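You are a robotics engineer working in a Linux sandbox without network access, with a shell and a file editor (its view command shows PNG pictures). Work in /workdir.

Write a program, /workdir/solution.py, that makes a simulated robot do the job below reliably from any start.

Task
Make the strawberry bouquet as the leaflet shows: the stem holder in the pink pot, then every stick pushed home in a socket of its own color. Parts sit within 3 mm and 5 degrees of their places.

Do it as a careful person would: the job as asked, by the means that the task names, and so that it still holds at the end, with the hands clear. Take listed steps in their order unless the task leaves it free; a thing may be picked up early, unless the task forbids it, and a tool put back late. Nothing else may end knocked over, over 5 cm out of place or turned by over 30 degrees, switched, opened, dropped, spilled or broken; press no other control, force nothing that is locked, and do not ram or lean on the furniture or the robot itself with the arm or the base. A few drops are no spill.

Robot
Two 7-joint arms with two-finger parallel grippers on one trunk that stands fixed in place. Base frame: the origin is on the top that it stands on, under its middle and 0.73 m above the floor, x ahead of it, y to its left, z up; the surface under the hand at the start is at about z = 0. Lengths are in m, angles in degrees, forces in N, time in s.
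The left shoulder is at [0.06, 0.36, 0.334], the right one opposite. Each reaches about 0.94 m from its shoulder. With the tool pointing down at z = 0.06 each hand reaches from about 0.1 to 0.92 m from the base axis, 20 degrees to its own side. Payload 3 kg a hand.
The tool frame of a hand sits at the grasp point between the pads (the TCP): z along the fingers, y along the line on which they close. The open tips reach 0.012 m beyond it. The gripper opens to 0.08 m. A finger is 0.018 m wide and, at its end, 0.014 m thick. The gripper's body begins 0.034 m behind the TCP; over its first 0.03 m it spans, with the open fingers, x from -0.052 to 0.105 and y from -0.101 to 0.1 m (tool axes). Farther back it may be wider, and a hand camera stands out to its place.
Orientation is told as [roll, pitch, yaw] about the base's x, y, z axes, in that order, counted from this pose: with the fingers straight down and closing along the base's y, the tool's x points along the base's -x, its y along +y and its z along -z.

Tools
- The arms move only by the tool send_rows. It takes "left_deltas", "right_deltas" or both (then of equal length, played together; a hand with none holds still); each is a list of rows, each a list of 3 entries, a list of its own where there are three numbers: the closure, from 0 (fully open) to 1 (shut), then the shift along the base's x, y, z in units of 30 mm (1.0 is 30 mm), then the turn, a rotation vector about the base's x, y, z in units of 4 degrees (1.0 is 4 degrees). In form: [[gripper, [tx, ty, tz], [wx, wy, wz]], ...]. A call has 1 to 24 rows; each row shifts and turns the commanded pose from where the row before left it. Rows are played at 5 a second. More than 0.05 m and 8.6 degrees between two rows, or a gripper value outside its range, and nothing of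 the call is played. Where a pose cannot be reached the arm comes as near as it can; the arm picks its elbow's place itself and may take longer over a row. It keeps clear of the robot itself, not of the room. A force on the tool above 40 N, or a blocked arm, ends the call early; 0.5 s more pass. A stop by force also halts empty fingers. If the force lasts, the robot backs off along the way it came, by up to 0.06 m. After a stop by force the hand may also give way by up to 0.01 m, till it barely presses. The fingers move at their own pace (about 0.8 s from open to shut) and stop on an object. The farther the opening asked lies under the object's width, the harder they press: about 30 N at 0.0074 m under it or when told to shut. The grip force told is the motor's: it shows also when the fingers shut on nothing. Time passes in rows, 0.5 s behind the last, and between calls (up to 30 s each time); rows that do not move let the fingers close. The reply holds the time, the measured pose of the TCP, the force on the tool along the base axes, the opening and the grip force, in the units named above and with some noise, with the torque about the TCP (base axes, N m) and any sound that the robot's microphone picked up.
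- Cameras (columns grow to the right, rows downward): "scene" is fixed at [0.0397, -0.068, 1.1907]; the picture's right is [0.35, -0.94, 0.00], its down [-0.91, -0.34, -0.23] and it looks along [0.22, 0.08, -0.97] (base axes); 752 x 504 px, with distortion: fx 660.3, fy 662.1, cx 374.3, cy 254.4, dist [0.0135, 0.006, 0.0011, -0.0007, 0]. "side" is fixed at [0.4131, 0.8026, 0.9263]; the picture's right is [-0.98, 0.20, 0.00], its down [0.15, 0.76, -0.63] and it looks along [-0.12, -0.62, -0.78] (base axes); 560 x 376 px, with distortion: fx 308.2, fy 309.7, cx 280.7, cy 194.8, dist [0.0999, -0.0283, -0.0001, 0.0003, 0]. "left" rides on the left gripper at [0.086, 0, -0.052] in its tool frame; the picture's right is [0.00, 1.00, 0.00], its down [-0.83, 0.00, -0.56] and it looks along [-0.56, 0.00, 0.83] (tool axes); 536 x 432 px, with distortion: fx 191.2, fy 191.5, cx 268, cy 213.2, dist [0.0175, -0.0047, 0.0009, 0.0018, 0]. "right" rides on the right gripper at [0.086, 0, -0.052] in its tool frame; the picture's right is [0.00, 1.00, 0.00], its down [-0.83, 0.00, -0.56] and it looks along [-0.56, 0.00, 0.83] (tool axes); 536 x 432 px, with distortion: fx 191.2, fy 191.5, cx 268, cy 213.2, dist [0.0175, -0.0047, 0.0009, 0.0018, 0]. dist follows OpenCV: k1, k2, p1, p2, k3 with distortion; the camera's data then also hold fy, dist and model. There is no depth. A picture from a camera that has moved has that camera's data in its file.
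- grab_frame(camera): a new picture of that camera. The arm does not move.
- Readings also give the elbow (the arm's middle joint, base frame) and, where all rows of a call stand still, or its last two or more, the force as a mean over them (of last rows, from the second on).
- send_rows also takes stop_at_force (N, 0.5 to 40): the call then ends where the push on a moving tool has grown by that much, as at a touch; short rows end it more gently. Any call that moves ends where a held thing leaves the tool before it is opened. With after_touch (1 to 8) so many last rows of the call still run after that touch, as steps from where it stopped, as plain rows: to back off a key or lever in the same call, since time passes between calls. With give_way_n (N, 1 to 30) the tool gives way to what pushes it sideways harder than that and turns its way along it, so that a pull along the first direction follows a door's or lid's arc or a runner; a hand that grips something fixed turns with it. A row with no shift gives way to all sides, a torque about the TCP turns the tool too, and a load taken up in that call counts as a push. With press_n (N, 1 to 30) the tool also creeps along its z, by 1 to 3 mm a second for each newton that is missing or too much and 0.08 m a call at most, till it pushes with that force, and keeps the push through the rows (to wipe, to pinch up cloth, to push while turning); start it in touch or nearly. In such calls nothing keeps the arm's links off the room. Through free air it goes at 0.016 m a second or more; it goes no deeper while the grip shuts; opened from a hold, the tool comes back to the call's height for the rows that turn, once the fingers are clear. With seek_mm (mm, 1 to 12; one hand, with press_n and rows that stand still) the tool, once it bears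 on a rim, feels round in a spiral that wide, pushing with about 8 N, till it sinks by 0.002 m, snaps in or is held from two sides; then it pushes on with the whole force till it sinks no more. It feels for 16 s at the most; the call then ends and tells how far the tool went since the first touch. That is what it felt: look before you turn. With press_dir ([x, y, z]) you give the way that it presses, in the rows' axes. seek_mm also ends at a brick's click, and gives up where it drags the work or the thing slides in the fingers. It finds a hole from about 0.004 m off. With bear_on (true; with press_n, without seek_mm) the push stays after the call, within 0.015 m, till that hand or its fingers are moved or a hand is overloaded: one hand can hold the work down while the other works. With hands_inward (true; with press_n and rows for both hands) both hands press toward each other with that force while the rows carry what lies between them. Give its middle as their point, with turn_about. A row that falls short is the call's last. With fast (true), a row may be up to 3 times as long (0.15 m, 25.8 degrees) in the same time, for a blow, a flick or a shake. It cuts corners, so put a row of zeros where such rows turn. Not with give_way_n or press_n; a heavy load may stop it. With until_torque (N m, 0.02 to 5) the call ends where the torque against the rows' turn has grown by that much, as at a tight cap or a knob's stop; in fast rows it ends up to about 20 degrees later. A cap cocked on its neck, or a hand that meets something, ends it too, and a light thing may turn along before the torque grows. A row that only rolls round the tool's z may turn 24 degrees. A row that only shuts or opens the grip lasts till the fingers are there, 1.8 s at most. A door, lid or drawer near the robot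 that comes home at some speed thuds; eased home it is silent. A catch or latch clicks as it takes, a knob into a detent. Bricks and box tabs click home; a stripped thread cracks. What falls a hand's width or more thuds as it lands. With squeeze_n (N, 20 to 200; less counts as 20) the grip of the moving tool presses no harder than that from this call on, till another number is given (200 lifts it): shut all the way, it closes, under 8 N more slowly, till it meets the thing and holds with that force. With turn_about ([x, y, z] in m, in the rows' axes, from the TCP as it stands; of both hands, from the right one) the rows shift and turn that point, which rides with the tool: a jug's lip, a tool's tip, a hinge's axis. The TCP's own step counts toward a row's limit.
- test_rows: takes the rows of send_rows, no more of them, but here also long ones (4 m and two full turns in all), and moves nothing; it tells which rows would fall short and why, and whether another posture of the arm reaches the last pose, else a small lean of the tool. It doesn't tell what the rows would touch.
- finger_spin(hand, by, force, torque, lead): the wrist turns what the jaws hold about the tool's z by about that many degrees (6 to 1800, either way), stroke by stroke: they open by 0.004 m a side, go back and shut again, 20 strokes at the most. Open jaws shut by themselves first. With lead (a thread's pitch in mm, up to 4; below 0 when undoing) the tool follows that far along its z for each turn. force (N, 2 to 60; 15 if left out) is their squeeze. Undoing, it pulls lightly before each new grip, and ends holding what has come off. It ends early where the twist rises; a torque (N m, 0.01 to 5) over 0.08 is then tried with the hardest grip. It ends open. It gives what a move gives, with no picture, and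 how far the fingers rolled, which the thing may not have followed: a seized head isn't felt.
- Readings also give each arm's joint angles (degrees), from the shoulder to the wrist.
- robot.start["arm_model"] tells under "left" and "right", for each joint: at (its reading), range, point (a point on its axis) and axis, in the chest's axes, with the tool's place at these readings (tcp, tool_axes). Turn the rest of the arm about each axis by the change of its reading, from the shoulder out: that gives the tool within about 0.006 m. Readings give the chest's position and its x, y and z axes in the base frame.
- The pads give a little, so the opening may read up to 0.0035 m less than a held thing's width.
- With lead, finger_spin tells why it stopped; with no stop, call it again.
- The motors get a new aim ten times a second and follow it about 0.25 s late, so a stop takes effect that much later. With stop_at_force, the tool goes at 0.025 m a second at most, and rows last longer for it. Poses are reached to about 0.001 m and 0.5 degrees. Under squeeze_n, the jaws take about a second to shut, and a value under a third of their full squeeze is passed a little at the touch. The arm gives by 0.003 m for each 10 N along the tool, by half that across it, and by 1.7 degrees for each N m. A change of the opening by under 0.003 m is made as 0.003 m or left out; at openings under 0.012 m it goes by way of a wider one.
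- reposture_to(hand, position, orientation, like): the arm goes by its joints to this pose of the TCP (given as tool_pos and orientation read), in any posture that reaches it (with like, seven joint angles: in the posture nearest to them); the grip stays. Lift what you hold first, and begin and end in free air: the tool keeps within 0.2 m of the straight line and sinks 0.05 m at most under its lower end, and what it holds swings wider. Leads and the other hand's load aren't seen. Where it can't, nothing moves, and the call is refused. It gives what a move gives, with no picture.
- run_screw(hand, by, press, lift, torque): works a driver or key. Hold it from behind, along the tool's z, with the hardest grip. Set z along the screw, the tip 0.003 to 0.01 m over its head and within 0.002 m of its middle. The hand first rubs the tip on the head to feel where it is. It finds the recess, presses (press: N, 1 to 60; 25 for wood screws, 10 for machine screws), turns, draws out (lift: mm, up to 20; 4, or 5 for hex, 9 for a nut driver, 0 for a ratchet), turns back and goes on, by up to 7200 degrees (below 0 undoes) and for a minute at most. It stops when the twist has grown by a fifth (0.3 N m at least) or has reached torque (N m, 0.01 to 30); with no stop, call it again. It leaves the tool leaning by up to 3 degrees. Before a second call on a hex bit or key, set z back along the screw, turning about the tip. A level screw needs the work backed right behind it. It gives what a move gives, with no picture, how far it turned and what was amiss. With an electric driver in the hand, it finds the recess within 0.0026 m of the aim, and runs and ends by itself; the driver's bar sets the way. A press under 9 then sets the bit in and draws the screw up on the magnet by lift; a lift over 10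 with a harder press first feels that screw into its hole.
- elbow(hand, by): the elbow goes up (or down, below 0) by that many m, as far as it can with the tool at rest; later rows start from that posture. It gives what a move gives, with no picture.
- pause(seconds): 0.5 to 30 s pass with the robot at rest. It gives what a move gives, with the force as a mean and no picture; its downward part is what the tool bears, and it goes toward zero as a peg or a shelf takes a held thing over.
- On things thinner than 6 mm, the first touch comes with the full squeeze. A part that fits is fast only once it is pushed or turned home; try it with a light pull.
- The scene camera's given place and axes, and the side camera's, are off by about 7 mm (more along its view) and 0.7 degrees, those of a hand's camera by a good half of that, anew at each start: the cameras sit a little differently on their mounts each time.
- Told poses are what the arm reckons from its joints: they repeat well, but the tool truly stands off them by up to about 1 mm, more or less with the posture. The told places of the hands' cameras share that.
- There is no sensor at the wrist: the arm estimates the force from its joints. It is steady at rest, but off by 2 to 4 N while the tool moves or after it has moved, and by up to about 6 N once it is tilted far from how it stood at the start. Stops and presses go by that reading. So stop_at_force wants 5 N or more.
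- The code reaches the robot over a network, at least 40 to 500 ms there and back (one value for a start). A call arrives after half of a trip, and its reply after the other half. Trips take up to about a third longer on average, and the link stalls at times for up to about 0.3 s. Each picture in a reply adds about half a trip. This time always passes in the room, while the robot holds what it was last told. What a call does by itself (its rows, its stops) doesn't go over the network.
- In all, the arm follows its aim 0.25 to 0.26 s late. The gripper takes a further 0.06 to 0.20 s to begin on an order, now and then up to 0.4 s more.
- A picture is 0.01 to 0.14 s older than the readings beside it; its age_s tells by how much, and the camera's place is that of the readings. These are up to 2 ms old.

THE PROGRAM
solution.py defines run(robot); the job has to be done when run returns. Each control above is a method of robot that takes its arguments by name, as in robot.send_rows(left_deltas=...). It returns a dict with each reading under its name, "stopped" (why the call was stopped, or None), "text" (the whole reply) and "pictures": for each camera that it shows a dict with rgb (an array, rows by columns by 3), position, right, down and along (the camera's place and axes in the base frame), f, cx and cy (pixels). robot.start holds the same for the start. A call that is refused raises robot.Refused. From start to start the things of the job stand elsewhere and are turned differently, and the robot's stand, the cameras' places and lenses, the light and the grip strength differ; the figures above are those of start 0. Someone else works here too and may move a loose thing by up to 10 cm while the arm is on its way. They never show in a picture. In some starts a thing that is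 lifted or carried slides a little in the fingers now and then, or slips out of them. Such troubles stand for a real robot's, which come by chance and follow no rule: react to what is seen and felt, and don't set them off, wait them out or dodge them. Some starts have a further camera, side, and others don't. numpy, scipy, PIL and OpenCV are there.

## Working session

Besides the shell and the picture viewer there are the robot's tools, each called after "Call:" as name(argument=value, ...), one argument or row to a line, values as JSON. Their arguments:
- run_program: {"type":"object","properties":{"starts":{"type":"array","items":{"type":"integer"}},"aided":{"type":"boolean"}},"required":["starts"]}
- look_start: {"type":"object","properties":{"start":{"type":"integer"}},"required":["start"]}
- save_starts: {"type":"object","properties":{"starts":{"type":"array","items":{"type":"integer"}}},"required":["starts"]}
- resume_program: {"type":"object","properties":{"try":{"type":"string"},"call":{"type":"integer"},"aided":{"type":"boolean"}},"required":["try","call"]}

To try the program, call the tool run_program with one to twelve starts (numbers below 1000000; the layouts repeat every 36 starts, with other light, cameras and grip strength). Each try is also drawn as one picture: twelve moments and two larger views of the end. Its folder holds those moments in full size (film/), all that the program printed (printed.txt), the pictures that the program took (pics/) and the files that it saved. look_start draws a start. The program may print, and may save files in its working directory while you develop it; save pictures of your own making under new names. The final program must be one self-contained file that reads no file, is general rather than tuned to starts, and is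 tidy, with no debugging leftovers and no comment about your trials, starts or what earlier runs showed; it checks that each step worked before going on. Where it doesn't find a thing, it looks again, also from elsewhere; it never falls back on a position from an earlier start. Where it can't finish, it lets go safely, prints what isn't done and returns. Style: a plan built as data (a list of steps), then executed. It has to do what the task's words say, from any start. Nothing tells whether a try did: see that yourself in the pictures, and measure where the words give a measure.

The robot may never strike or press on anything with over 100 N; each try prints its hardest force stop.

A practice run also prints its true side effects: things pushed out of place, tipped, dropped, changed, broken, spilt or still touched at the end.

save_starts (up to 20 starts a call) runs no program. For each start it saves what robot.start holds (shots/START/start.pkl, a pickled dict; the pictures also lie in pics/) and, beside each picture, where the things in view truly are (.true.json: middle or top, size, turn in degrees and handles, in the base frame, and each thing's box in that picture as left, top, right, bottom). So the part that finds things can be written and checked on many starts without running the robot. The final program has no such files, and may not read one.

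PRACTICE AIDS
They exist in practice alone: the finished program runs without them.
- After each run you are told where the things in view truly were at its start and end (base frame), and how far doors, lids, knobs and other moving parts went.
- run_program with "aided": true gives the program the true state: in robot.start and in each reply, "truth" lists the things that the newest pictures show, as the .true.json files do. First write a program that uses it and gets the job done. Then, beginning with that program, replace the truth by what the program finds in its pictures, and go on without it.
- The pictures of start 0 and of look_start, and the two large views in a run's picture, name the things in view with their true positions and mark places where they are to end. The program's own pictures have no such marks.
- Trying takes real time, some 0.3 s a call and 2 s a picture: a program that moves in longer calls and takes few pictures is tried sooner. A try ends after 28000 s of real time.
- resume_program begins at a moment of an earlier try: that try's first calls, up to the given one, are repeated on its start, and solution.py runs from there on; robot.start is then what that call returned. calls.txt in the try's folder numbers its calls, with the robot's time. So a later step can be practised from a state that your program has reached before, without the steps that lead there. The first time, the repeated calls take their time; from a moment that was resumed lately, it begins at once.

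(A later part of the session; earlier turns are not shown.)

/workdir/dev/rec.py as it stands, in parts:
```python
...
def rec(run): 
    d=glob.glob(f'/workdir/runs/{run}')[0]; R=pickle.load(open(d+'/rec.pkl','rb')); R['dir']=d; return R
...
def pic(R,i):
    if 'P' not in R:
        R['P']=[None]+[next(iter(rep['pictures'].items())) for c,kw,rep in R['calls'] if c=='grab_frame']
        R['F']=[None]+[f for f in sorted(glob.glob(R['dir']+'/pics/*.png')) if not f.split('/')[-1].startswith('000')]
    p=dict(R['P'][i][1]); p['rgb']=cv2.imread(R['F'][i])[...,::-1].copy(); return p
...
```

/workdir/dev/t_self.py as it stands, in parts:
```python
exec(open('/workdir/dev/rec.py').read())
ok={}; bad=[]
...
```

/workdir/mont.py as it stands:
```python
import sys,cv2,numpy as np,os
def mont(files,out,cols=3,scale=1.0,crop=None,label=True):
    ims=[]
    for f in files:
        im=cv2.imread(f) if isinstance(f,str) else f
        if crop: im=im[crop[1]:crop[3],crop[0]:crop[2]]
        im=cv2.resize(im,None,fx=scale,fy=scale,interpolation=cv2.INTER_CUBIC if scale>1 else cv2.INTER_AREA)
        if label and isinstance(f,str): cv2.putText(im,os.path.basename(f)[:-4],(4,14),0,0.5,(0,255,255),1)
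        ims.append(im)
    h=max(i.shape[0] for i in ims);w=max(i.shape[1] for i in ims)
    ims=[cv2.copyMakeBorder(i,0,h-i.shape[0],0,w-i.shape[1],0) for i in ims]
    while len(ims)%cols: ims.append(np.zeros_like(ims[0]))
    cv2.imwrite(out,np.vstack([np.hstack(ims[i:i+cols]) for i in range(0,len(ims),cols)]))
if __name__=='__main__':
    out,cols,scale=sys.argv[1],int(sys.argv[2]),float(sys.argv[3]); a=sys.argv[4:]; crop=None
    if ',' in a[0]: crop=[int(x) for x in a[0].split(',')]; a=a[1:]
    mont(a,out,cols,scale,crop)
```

```bash
cd /workdir; cat src/h_plan.py
```

```text
# ---------------------------------------------------------------------------- ways to do things

RUN_UP = 70 * MM  # straight part before a grasp
BACK_OFF = 38 * MM  # straight part after letting go
STAGING = 12 * MM  # height of a stick's tip over its socket where the straight part begins
LIFT = 0.11
RELEASE = 7 * MM  # how far each finger moves to let go in free air
PLANTING_ANGLES = np.arange(-30, 61, 10) * DEG
ELBOW_ROOM = 0.385  # how far from a shoulder the pot should stand
POT_PLAY = 43 * MM  # how far the pot may be shifted for that
HAND_OVER_COST = 3.0
HIDDEN_COST = 1.5  # of a socket that the hand's camera will not see
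IMPOSSIBLE = 100.0  # a cost from which on a way is not taken
# A grasp is set by: distance below the head, angle of the tip from the fingers toward the camera, roll round the
# stick, skew of the pads, how far the fingers stop short, how far they stand aside, and their play on either side.
GRASP_UNITS = np.array([MM, DEG, DEG, DEG, MM, MM, MM])
HEAD_LIMITS = np.array([[0, -115, -360, -65, 0, -3, 3.5], [0, 115, 360, 65, 7, 3, 8]]) * GRASP_UNITS
SHAFT_LIMITS = np.array([[32, -150, -360, -15, 0, -5, 4.5], [140, 150, 360, 15, 9, 5, 9]]) * GRASP_UNITS


@dataclass(eq=False)
class Grasps:
    """Tool poses in a thing's frame, one or a stack of them."""
    tool: np.ndarray
    width: np.ndarray
    opening: np.ndarray
    cost: np.ndarray
    settings: np.ndarray

    def __getitem__(self, index):
        return Grasps(*(column[index] for column in vars(self).values()))

    def __add__(self, more):
        return Grasps(*map(np.concatenate, zip(vars(self).values(), vars(more).values())))

    @property
    def on_head(self):
        return self.settings[..., 0] == 0


@dataclass(eq=False)
class Way:
    """A tool pose that a hand can get to on a straight line from a posture."""
    hand: Hand
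    tool: np.ndarray
    posture: np.ndarray
    cost: float
    choice: int
    thing: Thing = None
    grasp: Grasps = None
    exit: list = None
    socket: int = None

    def shift_for(self, seen):
        """How far the grasp has to shift to meet the thing where it is seen."""
        return (seen.frame @ self.grasp.tool)[:3, 3] - self.tool[:3, 3]

    def suits(self, seen):
        return norm(self.shift_for(seen)) < 9 * MM and angle_between(seen.axis, self.thing.axis) < 9 * DEG


def stick_grasps(kind, settings):
    on_head = settings[:, :1] == 0
    settings = np.where(on_head, np.clip(settings, *HEAD_LIMITS), np.clip(settings, *SHAFT_LIMITS))
    below, angle, roll, skew, short, aside, play = settings.T
    on_head = on_head[:, 0]
    np.minimum(below, kind.length - 5 * MM, out=below)
    if kind.flat:
        roll[on_head] = np.round(roll[on_head] / (np.pi / 2)) * np.pi / 2
        skew[on_head & (np.abs(np.sin(roll)) < 0.5)] = 0
    tools = pose(np.outer(-below, EZ), spin(2, roll) @ spin(1, -angle) @ TOOL_DOWN @ spin(2, skew))
    points = place(invert(tools[on_head]), HEART if kind.flat else BERRY)
    touching = [side * points[..., 1:2] > (side * points[..., 1:2]).max(1, keepdims=True) - MM for side in (1, -1)]
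    one, two = ((points * near).sum(1) / near.sum(1) for near in touching)
    middle, width = np.zeros((len(tools), 3)), np.full(len(tools), 2 * SHAFT_RADIUS)
    middle[on_head], width[on_head] = (one + two) / 2, np.ptp(points[..., 1], axis=1)
    cost = ((below - 42 * MM) / 0.04) ** 2 + ((np.abs(angle) - np.pi / 2) / 0.7) ** 2 + (skew / 0.2) ** 2 + 0.3 * (angle < 0)
    cost[on_head] = (angle_between(one - two, EY) / 0.25) ** 4 + np.abs(skew[on_head]) + (skew[on_head] / 0.6) ** 4
    cost += tight(10 * MM - short + 2 * MM * on_head, 3 * MM) + tight(play - np.abs(aside), 3 * MM) + (aside / 0.008) ** 2
    return Grasps(tools @ pose(middle + np.outer(aside, EY) - np.outer(short, EZ)), width, width + 2 * play, cost, settings)


def rolls_of(kind, step):
    """The turns about its shaft that leave a stick looking the same."""
    return np.arange(0, 360, 180 if kind.flat else step) * DEG


def head_grasps(kind, rolls=None, plays=(5 * MM, 8 * MM)):
    rolls = rolls_of(kind, 15) if rolls is None else rolls
    return stick_grasps(kind, grid([0], PLANTING_ANGLES, rolls, [0], [4 * MM], [0], plays))


def shaft_grasps(kind):
    return stick_grasps(kind, grid(np.arange(40, kind.length / MM - 8, 15), [-110, -90, -70, 70, 90, 110],
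                                   np.arange(0, 360, 15), [0], [2], [0], [9]) * GRASP_UNITS)


def holder_grasps():
    """From above, by the middle socket."""
    turns = np.arange(0, 360, 7.5) * DEG
    return Grasps(pose(EZ * 47 * MM, spin(2, turns) @ TOOL_DOWN), *np.outer([16 * MM, 32 * MM, 0], np.ones(len(turns))),
                  np.zeros((len(turns), 7)))


def clear_of(thing, grasps):
    """Those of the grasps whose open hand comes in without touching the thing."""
    fingers, body = hand_gaps(grasps.tool, grasps.opening, thing.filling, RUN_UP)
    return grasps[(fingers > 0.5 * MM) & (body > 3 * MM)]


def backed(tools, distance=RUN_UP):
    return tools @ pose(-EZ * distance)


def along_path(path, step):
    return np.vstack([np.linspace(a, b, int(norm(b - a) / step) + 2) for a, b in zip([np.zeros(3)] + path, path)])


def tight(gap, scale):
    return 3 * np.minimum(np.exp(np.minimum(-gap / scale, 3)), 2 + np.abs(gap) / scale * 0.5)


def tightness(fingers, body):
    """A cost for small gaps of the fingers and of the gripper's body."""
    return tight(fingers, 3 * MM) + tight(body, 6 * MM) + IMPOSSIBLE * ((fingers < MM) | (body < 2 * MM))


def cost_of(way):
    return way.cost if way else IMPOSSIBLE


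def cheapest(ways):
    return min(ways, key=cost_of, default=None)


def thinned(costs):
    """The possible choices, cheapest first, and ever fewer of the dearer ones."""
    order = np.argsort(costs)[:(costs < IMPOSSIBLE).sum()]
    ranks = np.unique((1.02 ** np.arange(400) - 1) // 0.02).astype(int)
    return order[ranks[ranks < len(order)]]


def exits(thing, others):
    """Ways to take the thing out of its place without moving others: lists of shifts."""
    if thing.kind and thing.standing:
        return [[thing.axis * LIFT]]
    ahead = unit(across(thing.axis, EZ)) if thing.kind else thing.frame[:3, 0]
    ways = [spin(2, turn * DEG) @ ahead for turn in (0, 90, -90, 180, 45, -45, 135, -135)]
    paths = [[EZ * LIFT]] + [[(way + EZ * rise) * length, way * length + EZ * LIFT]
                             for length in (0.02, 0.045, 0.08) for rise in (1, 0.15) for way in ways]
    own = thing.balls()
    near = [some[norm(some[:, :3] - thing.position) < 0.25] for some in (other.balls() for other in others)]
    trees = [(cKDTree(some[:, :3]), np.append(some[:, 3], 0)) for some in near if len(some)]

    def gap(shifts, tree, radii):
        distance, index = tree.query(own[:, :3] + shifts[:, None], distance_upper_bound=0.06)
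        return (distance - radii[index] - own[:, 3]).min()

    allowed = [min(gap(np.zeros((1, 3)), *tree), MM) - 1.5 * MM for tree in trees]
    clear = (path for path in paths if all(gap(along_path(path, 2 * MM), *tree) > least for tree, least in zip(trees, allowed)))
    return list(itertools.islice(clear, 4))


def anyhow(hand, grasps):
    return 0.0


def for_laying_down(hand, grasps):
    """Only a stick that is held from its side can be laid down."""
    return IMPOSSIBLE * (np.abs(np.abs(grasps.settings[:, 1]) - np.pi / 2) > 50 * DEG)


class Planner:
    """Looks for ways on the model of the table, with the idle arm at rest."""

    def __init__(self, table, hands, shunned):
        self.table, self.hands, self.shunned = table, hands, shunned

    def clearance(self, hand, things, held=None):
        idle = self.hands[OTHER[hand.name]].arm
        return Clearance(hand.arm, self.table, things, 0.05, idle.balls(rest_posture(idle), 0.05), held)

    def best_way(self, hand, clear, tools, costs, moves):
        """The cheapest of the tool poses from which the arm can make moves(choice).

        These are lists of poses; the first list leads, backwards, to where the approach begins.
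        """
        for tool in self.shunned:
            costs = costs + 5 * np.exp(-(norm(tools[:, :3, 3] - tool[:3, 3]) / 0.015) ** 2
                                       - ((tools[:, :3, :3] - tool[:3, :3]) ** 2).sum((1, 2)) / 0.4)
        order, best = thinned(costs), None
        for batch in np.array_split(order, len(order) // 30 + 1):
            if len(batch) == 0 or costs[batch[0]] + 0.3 > cost_of(best):
                break
            index, postures, strain = clear.postures_for(tools[batch])
            totals = costs[batch[index]] + 0.6 * strain
            for i in np.argsort(totals)[:40]:
                choice = batch[index[i]]
                if totals[i] > cost_of(best):
                    break
                trails = [hand.arm.follow(postures[i], *move, step=0.02) for move in moves(choice)]
                if trails and all(trail is not None for trail in trails) and clear.links(np.vstack(trails)).min() > -3 * MM:
                    best = Way(hand, tools[choice], trails[0][-1], totals[i], choice)
        return best

    def pick(self, thing, going_on, others=None):
        """The best way to pick the thing up, or None.  going_on(hand, grasps) is the cost of what follows."""
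        others = [other for other in (others or self.table.things()) + self.table.next_door if other is not thing]
        paths, things = exits(thing, others), np.vstack([other.balls() for other in others])
        if not paths:
            return None
        clear = {hand: self.clearance(hand, things) for hand in self.hands.values()}
        room = Clearance(None, self.table, things, 0, np.vstack([hand.arm.foot for hand in clear]))

        def rated(grasps):
            grasps = clear_of(thing, grasps[(thing.frame @ grasps.tool)[:, 2, 2] < -0.25])
            tools = thing.frame @ grasps.tool
            gaps = room.hand(tools, grasps.opening, RUN_UP, grasps.width)
            return replace(grasps, cost=grasps.cost + 0.7 * (1 + tools[:, 2, 2]) + tightness(*gaps))

        def best_of(grasps):
            tools = thing.frame @ grasps.tool

            @cache
            def exit_for(choice):
                return next((path for path in paths if tightness(*room.hand(
                    shifted(tools[choice], along_path(path, 8 * MM)), grasps.width[choice])).max() < IMPOSSIBLE), None)

            def moves(choice):
                path = exit_for(choice)
                return [[backed(tools[choice])], shifted(tools[choice], np.array(path))] if path else []

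            way = cheapest([self.best_way(hand, clear[hand], tools, grasps.cost + going_on(hand, grasps), moves)
                            for hand in clear])
            return way and replace(way, thing=thing, grasp=grasps[way.choice], exit=exit_for(way.choice))

        if not thing.kind:
            return best_of(rated(holder_grasps()))
        grasps = rated(head_grasps(thing.kind) + shaft_grasps(thing.kind))
        found = best_of(grasps)
        if found and found.grasp.cost < 2.5:
            return found
        for limits in (HEAD_LIMITS, SHAFT_LIMITS):
            some = rated(stick_grasps(thing.kind, self.grasps_from_above(thing, limits, 1500)))
            for spread in (0.4, 0.25, 0.15, 0.1):
                luck = RANDOM.gumbel(0, 8 * spread, len(some.cost))
                seeds = np.repeat(some.settings[np.argsort(some.cost % IMPOSSIBLE - luck)[:80]], 6, 0)
                noise = RANDOM.normal(0, spread, seeds.shape) * [30, 20, 20, 30, 5, 5, 4] * GRASP_UNITS
                some += rated(stick_grasps(thing.kind, seeds + noise * (limits[0] < limits[1])))
            grasps += some
        return best_of(grasps)

    def near_pot(self, stick):
        return norm(stick.balls()[:, :2] - self.table.pot.position[:2]).min() < 0.19

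    def later(self, stick, kinds, going_on):
        """The cost of picking the stick up when it is the last of its kind, and the bouquet has these kinds."""
        rank = KINDS.index(stick.kind)
        staying = [thing for thing in self.table.things() if not thing.kind or KINDS.index(thing.kind) > rank]
        return cost_of(self.pick(stick, going_on, staying + self.table.bouquet(kinds)))

    def most_pressing(self, things, going_on):
        """The way to pick one of the things that is easy now, or that will only get harder; or None."""
        def rank(way):
            stick = way.thing
            if not (stick.kind and self.near_pot(stick) and len(ways) > 1):
                return way.cost
            return 2 * way.cost - min(self.later(stick, KINDS[:KINDS.index(stick.kind) + 1], going_on), way.cost + 15)
        ways = list(filter(None, (self.pick(thing, going_on) for thing in things)))
        return min(ways, key=rank, default=None)

    def fenced_in(self, kind):
        """The way to pick a stick of a later kind that this kind would put out of reach, or None."""
        rank = KINDS.index(kind)
        for stick in self.table.waiting():
            if KINDS.index(stick.kind) > rank and self.near_pot(stick):
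                later = self.later(stick, KINDS[:rank + 1], anyhow)
                way = self.pick(stick, for_laying_down) if later > 12 else None
                if cost_of(way) < later - 5:
                    return way
        return None

    def blocker(self, things, going_on):
        """The way to pick a stick that lies in the way of one of the things, or None."""
        def distance(stick):
            return min(ball_gap(stick.balls()[None], thing.balls())[0] for thing in things if thing is not stick)

        def frees(stick):
            others = [other for other in self.table.things() if other is not stick]
            return any(self.pick(thing, going_on, others) for thing in things if thing is not stick)

        near = sorted((stick for stick in self.table.waiting() if stick not in things and distance(stick) < 0.1), key=distance)
        for stick in sorted(near[:6], key=lambda stick: not frees(stick)):
            way = self.pick(stick, for_laying_down) or self.pick(stick, anyhow)
            if way:
                return way
        return None

    def grasps_from_above(self, stick, limits, count):
        """Random settings for grasps that come more or less from above."""
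        settings = RANDOM.uniform(limits[0], np.minimum(limits[1], [stick.kind.length] + [9] * 6), (count, 7))
        up, side = stick.frame[2, :3], RANDOM.choice([-1, 1], count)
        lean = RANDOM.normal(0, 1, (2, count)) * RANDOM.choice([4, 12, 30], (2, count)) * DEG
        settings[:, 1] = side * (np.arccos(up[2]) + lean[0])
        settings[:, 2] = np.arctan2(-side * up[1], -side * up[0]) + lean[1]
        return settings

    def plantings(self, kind, holds, home, things):
        """The tool poses that put a stick home, and for each of the holds the best way of each hand."""
        homes = home @ pose(axes=spin(2, rolls_of(kind, 7.5)))
        rise, opening = home[:3, 2] * (SOCKET_DEPTH + STAGING), kind.thickness + 10 * MM
        mouth = place(home, np.array([[0, 0, SOCKET_DEPTH - kind.length]]))
        clear = {hand: self.clearance(hand, things) for hand in self.hands.values()}
        room = Clearance(None, self.table, things, 0, np.vstack([hand.arm.foot for hand in clear]))
        for hold in holds:
            tools = homes @ invert(hold)
            costs = tightness(*room.hand(tools, opening, BACK_OFF))
            for share in (0.5, 1):
                gaps = tightness(*room.hand(shifted(tools, rise * share), opening - 8 * MM))
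                costs += np.where(gaps < IMPOSSIBLE, 0.2 * gaps, gaps)
            eyes = place(shifted(tools, rise), CAMERA_MOUNT[None, :3, 3])
            sight_lines = mouth + (eyes - mouth) * np.linspace(0.15, 0.8, 12)[:, None]
            costs += HIDDEN_COST * (room.to_points(sight_lines) < 3 * MM)

            def way_for(hand, tools=tools, costs=costs):
                return self.best_way(hand, clear[hand], tools, costs, lambda choice: (
                    [shifted(tools[choice], rise)], [backed(tools[choice], BACK_OFF)]))
            yield way_for

    def plant(self, hand, urgency):
        """The best way to push the held stick home, or None; urgency is a rebate for each socket."""
        ways, things = [], self.table.obstacles()
        for socket in self.table.free_sockets(hand.held.kind):
            way = next(self.plantings(hand.held.kind, [hand.held.frame], self.table.home(socket), things))(hand)
            ways.append(way and replace(way, socket=socket, cost=way.cost - urgency.get(socket, 0)))
        return cheapest(ways)

    def pot_shift(self):
        """How to draw the pot away from a shoulder that leaves no room to work on that side of the bouquet."""
        table = self.table
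        shifts = np.vstack([np.zeros(3), rings([(POT_PLAY * share, 0) for share in (0.4, 0.7, 1)])])
        pots = place_balls(shifted(table.pot.frame, shifts), table.pot.filling)
        room = np.min([norm((table.pot.position + shifts - hand.arm.shoulder)[:, :2]) for hand in self.hands.values()], 0)
        to_racks, to_any = (ball_gap(pots, some) for some in (table.obstacles(table.pot, *table.sticks), table.obstacles(table.pot)))
        costs = ((np.maximum(ELBOW_ROOM - room, 0) / 0.015) ** 2 + 3 * (norm(shifts) / POT_PLAY) ** 0.3 + 0.3 * tight(to_any, 0.01)
                 + IMPOSSIBLE * (to_racks < min(to_racks[0], 4 * MM)))
        return shifts[np.argmin(costs)]

    def holder_turn(self, shift):
        """How to turn the holder in the shifted pot, so that its hardest outer socket is as easy as can be."""
        table, outer = copy.copy(self.table), KINDS[-1]
        table.pot = table.pot.at(shifted(table.pot.frame, shift))
        table.sticks, table.holder = [], make_holder(pose())
        holds = invert(head_grasps(outer, [0], [0]).tool)[::2]

        def hardness(socket, things, enough):
            least = IMPOSSIBLE
            for way_for, hand in itertools.product(self.plantings(outer, holds, table.home(socket), things), self.hands.values()):
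                least = min(least, cost_of(way_for(hand)))
                if least < enough:
                    break
            return least

        worst = {}
        for turn in np.arange(0, 90, 7.5) * DEG:
            table.holder.frame = pose(table.pot.position + EZ * HOLDER_SEAT, spin(2, turn))
            table.sticks = table.bouquet(KINDS[:-1])
            things, limit, worst[turn] = table.obstacles(), min(worst.values(), default=np.inf), 0
            for socket in sorted(table.free_sockets(outer), key=lambda socket: table.home(socket)[0, 3]):
                if worst[turn] < limit:
                    worst[turn] = max(worst[turn], hardness(socket, things, max(worst[turn], 2)))
        return min(worst, key=worst.get)

    def seat(self, hand, shift):
        """The best way to set the held holder into the pot and to shift both, or None."""
        seats = pose(self.table.pot.position + EZ * HOLDER_SEAT, spin(2, self.holder_turn(shift) + np.arange(4) * np.pi / 2))
        tools, clear = seats @ invert(hand.held.frame), self.clearance(hand, self.table.obstacles())
        return self.best_way(hand, clear, tools, tightness(*clear.hand(tools, 0.03, RUN_UP)),
                             lambda choice: ([shifted(tools[choice], EZ * RUN_UP)], [shifted(tools[choice], shift)]))

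    def lay_down(self, hand, count=6000):
        """The best way to put the held thing on a free spot of the table, or None."""
        table, thing, uniform = self.table, hand.held, RANDOM.uniform
        spots = table.middle + uniform([0.17, -0.46, 0], [0.46, 0.5, 0], (count, 3))
        lean = uniform(78, 102, count) * DEG if thing.kind else np.zeros(count)
        tools = pose(spots, spin(2, uniform(0, 7, count)) @ spin(1, lean) @ spin(2, uniform(0, 7, count))) @ invert(thing.frame)
        tools = tools[tools[:, 2, 2] < -0.55][:1200]
        if len(tools) == 0:
            return None
        load, fingers = place_balls(tools, thing.balls()), place(tools, both_fingers(FINGER_CORNERS, hand.opening))
        lowest = np.minimum((load[..., 2] - load[..., 3]).min(1), fingers[..., 2].min(1) - MM)
        tools = shifted(tools, np.outer(MM - lowest, EZ))
        load, middles = place_balls(tools, thing.balls()), (tools @ thing.frame)[:, :3, 3]
        clear = self.clearance(hand, table.obstacles())
        room, from_pot = clear.to_things(load), norm(load[..., :2] - table.pot.position[:2]).min(1)
        costs = (middles[:, 2] / (4 * MM) + 2 * tools[:, 2, 2] + tight(room - 0.02, 0.012) + IMPOSSIBLE * (room < 4 * MM)
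                 + tight(from_pot - 0.17, 0.02) + tight(ball_gap(load, np.vstack([clear.bulky, hand.arm.foot])) - 0.04, 0.02)
                 + tightness(np.ones(len(tools)), clear.hand(tools, hand.opening + 0.014, RUN_UP)[1]))
        return self.best_way(hand, clear, tools, costs, lambda choice: (
            [shifted(tools[choice], EZ * RUN_UP)], [backed(tools[choice], BACK_OFF)]))

    def hand_over(self, giver, going_on, count=5000):
        """The best ways for the giver and for the other hand to meet, or None."""
        taker, stick = self.hands[OTHER[giver.name]], giver.held
        grasps = clear_of(stick, head_grasps(stick.kind, plays=[8 * MM]) + shaft_grasps(stick.kind))
        takes = stick.frame @ grasps.tool
        swept = place_balls(backed(pose(), np.array([[0], [0.025], [0.05]])), hand_balls(giver.opening + 2 * RELEASE))
        gaps = hand_gaps(takes, grasps.opening, np.vstack([hand_balls(giver.opening), *swept]), RUN_UP, grasps.width)
        costs = (grasps.cost + going_on(taker, grasps) + tightness(gaps[0] - MM, gaps[1] - 4 * MM) + 0.5 * takes[:, 2, 0])
        choices = RANDOM.choice(np.argsort(costs)[:60], count)
        choices = choices[costs[choices] < IMPOSSIBLE]
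        gives = pose(axes=Rotation.from_quat(RANDOM.normal(size=(len(choices), 4))).as_matrix())
        meetings = self.table.middle * [1, 0.5, 0] + RANDOM.uniform([0.32, -0.12, 0.26], [0.5, 0.12, 0.4], (len(choices), 3))
        gives = shifted(gives, meetings - (gives @ stick.frame)[:, :3, 3])
        tools = {giver: gives, taker: gives @ takes[choices]}
        costs = costs[choices] + sum(2 * (1 - tools[hand][:, :3, 2] @ unit([0.2, -hand.arm.shoulder[1], -0.4] * np.array([0.4, 1, 1])))
                                     for hand in tools)
        ground = backdrop(place(backed(tools[taker]), CAMERA_MOUNT[None, :3, 3])[:, 0], meetings)
        costs += HIDDEN_COST * ~(self.table.inside(ground, 0.03) & (np.abs(ground[:, 0] - self.table.middle[0] - 0.25) < 0.25))
        some = np.argsort(costs)[:400]
        things, postures, clear = self.table.obstacles(), {}, {}
        for hand in tools:
            if len(some) == 0:
                return None
            clear[hand] = self.clearance(hand, things, stick.balls() if hand is giver else None)
            gap = np.min([*clear[hand].hand(tools[hand][some], 0.05, RUN_UP), clear[hand].load(tools[hand][some])], 0)
            some = some[gap > 0.02]
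            index, found, strain = clear[hand].postures_for(tools[hand][some], most=1)
            order = np.argsort(-strain)
            postures[hand] = dict(zip(some[index[order]], zip(found[order], strain[order])))
            some = some[np.unique(index)]
        totals = {i: costs[i] + 0.6 * sum(postures[hand][i][1] for hand in tools) for i in some}
        for i in sorted(totals, key=totals.get):
            trails = {hand: hand.arm.follow(postures[hand][i][0], backed(tools[hand][i]), step=0.02) for hand in tools}
            if any(trail is None or clear[hand].links(trail).min() < 0 for hand, trail in trails.items()):
                continue
            if all(ball_gap(hand.arm.link_balls(hand.arm.frames(trails[hand])),
                            other.arm.balls(trails[other][0], 0.05)).min() > 0.02 for hand, other in (tools, list(tools)[::-1])):
                return (Way(giver, tools[giver][i], trails[giver][0], totals[i], i),
                        Way(taker, tools[taker][i], trails[taker][-1], totals[i], i, grasp=grasps[choices[i]]))
        return None


class Outlook:
    """What it will cost to get a stick of one kind home, by the hand that has it and by how it holds it."""

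    def __init__(self, planner, kind):
        table, hands = planner.table, list(planner.hands.values())
        holds, things = invert(head_grasps(kind, [0], [0]).tool), table.obstacles()
        sockets = table.free_sockets(kind)
        costs = np.array([[[cost_of(way_for(hand)) for hand in hands]
                           for way_for in planner.plantings(kind, holds, table.home(socket), things)] for socket in sockets])
        # The hardest sockets come first, while they have the fewest neighbours.
        rebates = 1.5 * np.minimum(costs.min((1, 2)), 12)
        costs = np.where(costs < IMPOSSIBLE, costs - rebates[:, None, None], 2 * IMPOSSIBLE).min(0)
        self.kind, self.possible = kind, costs.min() < IMPOSSIBLE
        self.urgency = dict(zip(sockets, rebates + costs.min()))
        self.direct = {hand.name: costs[:, i] - costs.min() for i, hand in enumerate(hands)}

    def handing_on(self, hand, on_head):
        """The cost if the stick has to change hands first."""
        own, other = self.direct[hand.name].min(), self.direct[OTHER[hand.name]].min()
        return np.minimum(own + 2 * HAND_OVER_COST, other + np.where(on_head, 3, 1) * HAND_OVER_COST)

    def going_on(self, hand, grasps):
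        _, angle, roll, skew = grasps.settings.T[:4]
        straight = grasps.on_head & (np.abs(skew) < 12 * DEG) & (np.abs(np.sin(roll)) * self.kind.flat < 0.5)
        direct = np.interp(angle * 0.999, PLANTING_ANGLES, self.direct[hand.name], IMPOSSIBLE, IMPOSSIBLE)
        return np.minimum(np.where(straight, direct, IMPOSSIBLE), self.handing_on(hand, grasps.on_head))
```

```bash
cd /workdir; sed -n 160,190p runs/018_start62/log.txt | cut -c1-170; echo ...; sed -n 276,296p runs/018_start62/log.txt | cut -c1-170; ls runs/018_start62/pics | tail -8
```

```text
590     touch short 9.1
595     stands#86 True ev 0.70 [.71,.68,.87] lean 2.3 roll -1.7 err [-2.2,-0.9,-2.0] tilt 0
595   PICK left pink [.322,.169,.092] set [0,-10,270,0,4,0,8] cost 0.7 exit 1 call 338
604     see#87 pink  ev 0.68 [.76,.5,.59] d [-0.1,0.9,0.2] 0deg err [-1.3,0.9,0.8] tilt 1
608     shut 32.4 of 35.0
616     hold#88 was 0.10 ev 0.71 [.69,.77,.58] at [1.2,0.0,5.3] tip [-15.4,2.0,89.4] err [-0.8,0.7,0.9] tilt 0 dtip [-1.7,2.3,1.5] TIP
616   INSERT left 14 cost 0.3 call 347
622     hold#89 was 0.26 ev 0.80 [.77,.86,.83] dtip [-3.0,-2.0,-0.3] 
Another way is needed: the stick has slid in the fingers.
626     hold#90 was 0.24 ev 0.75 [.7,.84,.73] at [0.7,-0.1,6.0] tip [-18.6,0.1,89.5] err [-0.5,0.7,0.6] tilt -0 dtip [-3.1,-1.8,0.1] TIP
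626   INSERT left 15 cost 0.5 call 354
632     hold#91 was 0.52 ev 0.69 [.64,.78,.85] dtip [-4.6,0.5,-0.5] 
Another way is needed: the stick has slid in the fingers.
636     hold#92 was 0.48 ev 0.71 [.7,.74,.84] at [-3.3,0.3,8.9] tip [-19.8,0.7,93.0] err [0.0,0.9,-3.3] tilt 1 dtip [-1.2,0.6,3.5] TIP
636   INSERT left 15 cost 0.7 call 361
639     hold#93 was 0.72 ev 0.75 [.73,.79,.84] dtip [-0.1,-0.2,-0.1] 
639     see#93 pot  ev 0.77 [] d [-0.1,0.0,0.0] 0deg err [0.3,0.3,0.0]
639     see#93 holder  ev 0.34 [] d [-0.2,0.1,0.1] 0deg err [-0.2,-0.1,-0.4]
642     hold#94 was 0.69 ev 0.70 [.68,.73,.83] dtip [-1.1,-0.1,-0.3] 
642     see#94 pot  ev 0.75 [] d [-0.3,0.6,-0.1] 0deg err [0.1,0.8,-0.1]
642     see#94 holder  ev 0.38 [] d [-0.2,0.0,0.1] 0deg err [-0.4,0.2,-0.3]
642     off [-0.1,0.0,4.8] ang 0.6
645     touch short 6.3
650     stands#95 True ev 0.62 [.69,.5,.86] lean 3.4  err [-0.5,0.7,-1.8] tilt -0
650   PICK right pink [.319,.232,.092] set [0,-10,255,0,4,0,8] cost 0.9 exit 1 call 370
665     see#96 pink  ev 0.66 [.74,.5,.64] d [-0.6,0.1,0.9] 0deg err [-0.5,-0.3,1.5] tilt 1
670     shut 32.1 of 35.0
Setback: the right hand has lost its load.
726 SURVEY pics 97-110 sticks 17 loose 3 planted 10 seated True
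726   PICK right pink [.321,.291,.092] set [0,-10,315,0,4,0,8] cost 0.9 exit 1 call 421
743     see#111 pink  ev 0.64 [.72,.5,.62] d [-0.3,-0.8,0.8] 0deg err [-0.4,-0.4,1.6] tilt -1
...
1015     see#142 holder  ev 0.33 [] d [0.3,0.0,0.1] 0deg err [-0.7,-0.4,-0.4]
1016     hold#143 was 0.62 ev 0.64 [.62,.68,.79] dtip [-0.1,-0.5,-0.2] 
1016     see#143 pot  ev 0.81 [] d [0.6,-0.7,-0.1] 0deg err [1.0,0.1,-0.1]
1016     see#143 holder  ev 0.34 [] d [0.4,0.0,0.2] 0deg err [-0.5,-0.5,-0.5]
1016     off [0.0,0.7,4.7] ang 0.5
1020     touch short 7.7
1023     stands#144 True ev 0.64 [.67,.57,.83] lean 3.2  err [0.2,-1.4,-1.6] tilt -1
1023   PICK right pink [.186,.057,.017] set [50,79,177,10,1,-2,7] cost 7.3 exit 2 call 575
1037     see#145 pink  ev 0.67 [.57,.88,.5] d [-1.1,0.0,0.3] 0deg err [-1.4,0.0,1.0] tilt 0
1040     see#146 pink  ev 0.66 [.57,.86,.5] d [0.1,-0.1,-0.4] 0deg err [-1.3,-0.1,0.7] tilt 1
1043     shut 3.3 of 4.0
1060     see#147 pink  ev 0.27 [.15,.5,.5] d [-1.5,-3.8,3.8] 10deg true ?
Another way is needed: the stick has turned in the fingers.
1072     see#149 pink NOT SEEN ev 0.04 [.12,.5,.07] d [0.0,0.0,0.0] 0deg true ?
Another way is needed: the stick cannot be made out between the hands.
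1082     see#150 pink  ev 0.16 [.12,.5,.32] d [-2.1,-9.9,8.9] 20deg true ?
Another way is needed: the stick has turned in the fingers.
1091     see#152 pink  ev 0.47 [.34,.74,.5] d [-3.6,-22.8,17.0] 30deg true ?
Another way is needed: the stick has turned in the fingers.
Traceback (most recent call last):
  File "solution.py", line 2479, in run
665_left.json
665_left.png
666_right.json
666_right.png
671_left.json
671_left.png
672_right.json
672_right.png
```

```bash
cd /workdir; cat > /tmp/p.py <<'E'
exec(open('dev/rec.py').read())
R=rec(sys.argv[1]); pic(R,1)
ims=[]
for i in map(int,sys.argv[2:]):
    im=cv2.imread(R['F'][i]); cv2.putText(im,'#%d %s'%(i,R['F'][i].split('/')[-1]),(4,16),0,.6,(0,255,255),2); ims.append(im)
from mont import mont
mont(ims,'v/a.png',3 if len(ims)>4 else 2,1.0)
E
cp /tmp/p.py dev/p.py; PYTHONPATH=. python3 dev/p.py 018_start62 146 147 148 149 150 152
```

```text
Traceback (most recent call last):
  File "/workdir/dev/p.py", line 1, in <module>
    exec(open('dev/rec.py').read())
    ~~~~^^^^^^^^^^^^^^^^^^^^^^^^^^^
  File "<string>", line 1, in <module>
  File "<string>", line 2, in <module>
  File "/workdir/lib0.py", line 1, in <module>
    import cv2, numpy as np, pickle, json, glob
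ModuleNotFoundError: No module named 'cv2'
```

View /workdir/v/a.png

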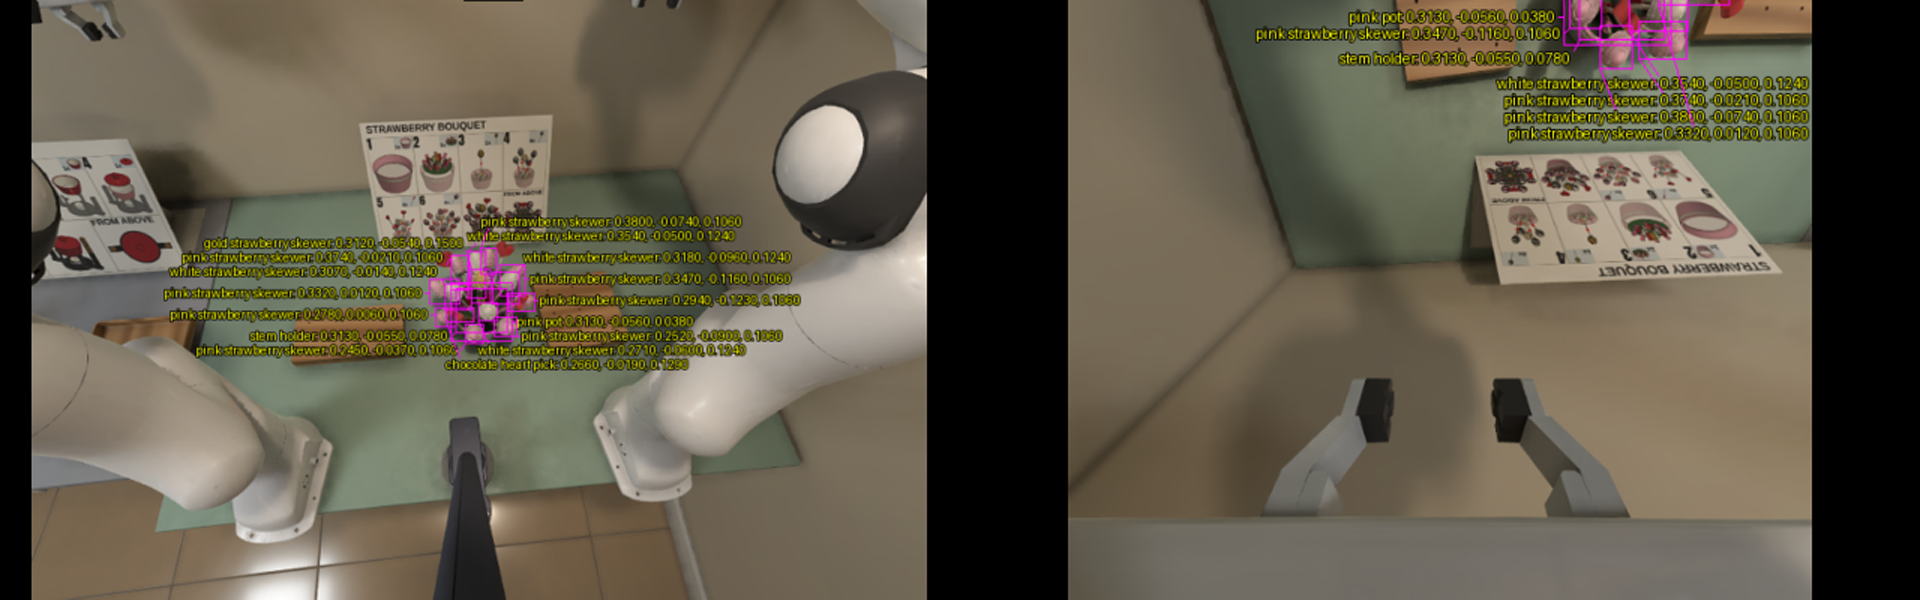

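```bash
cd /workdir; cat dev/env.py | head -8; python3 dev/p.py 018_start62 146 147 148 149 150 152
```

```text
import os,sys,time,pickle,glob; sys.path.insert(0,'/workdir')
from lib0 import truth
from mont import mont
for _f in sorted(glob.glob('/workdir/src/*.py')): exec(compile(open(_f).read(),_f,'exec'))
np.set_printoptions(precision=3,suppress=True,linewidth=170)
_tb=StickSearch.take_best
def _take_best(s,guesses,needed,*a):
    hv=s.head_votes; n=len(s.table.sticks); last={}
```

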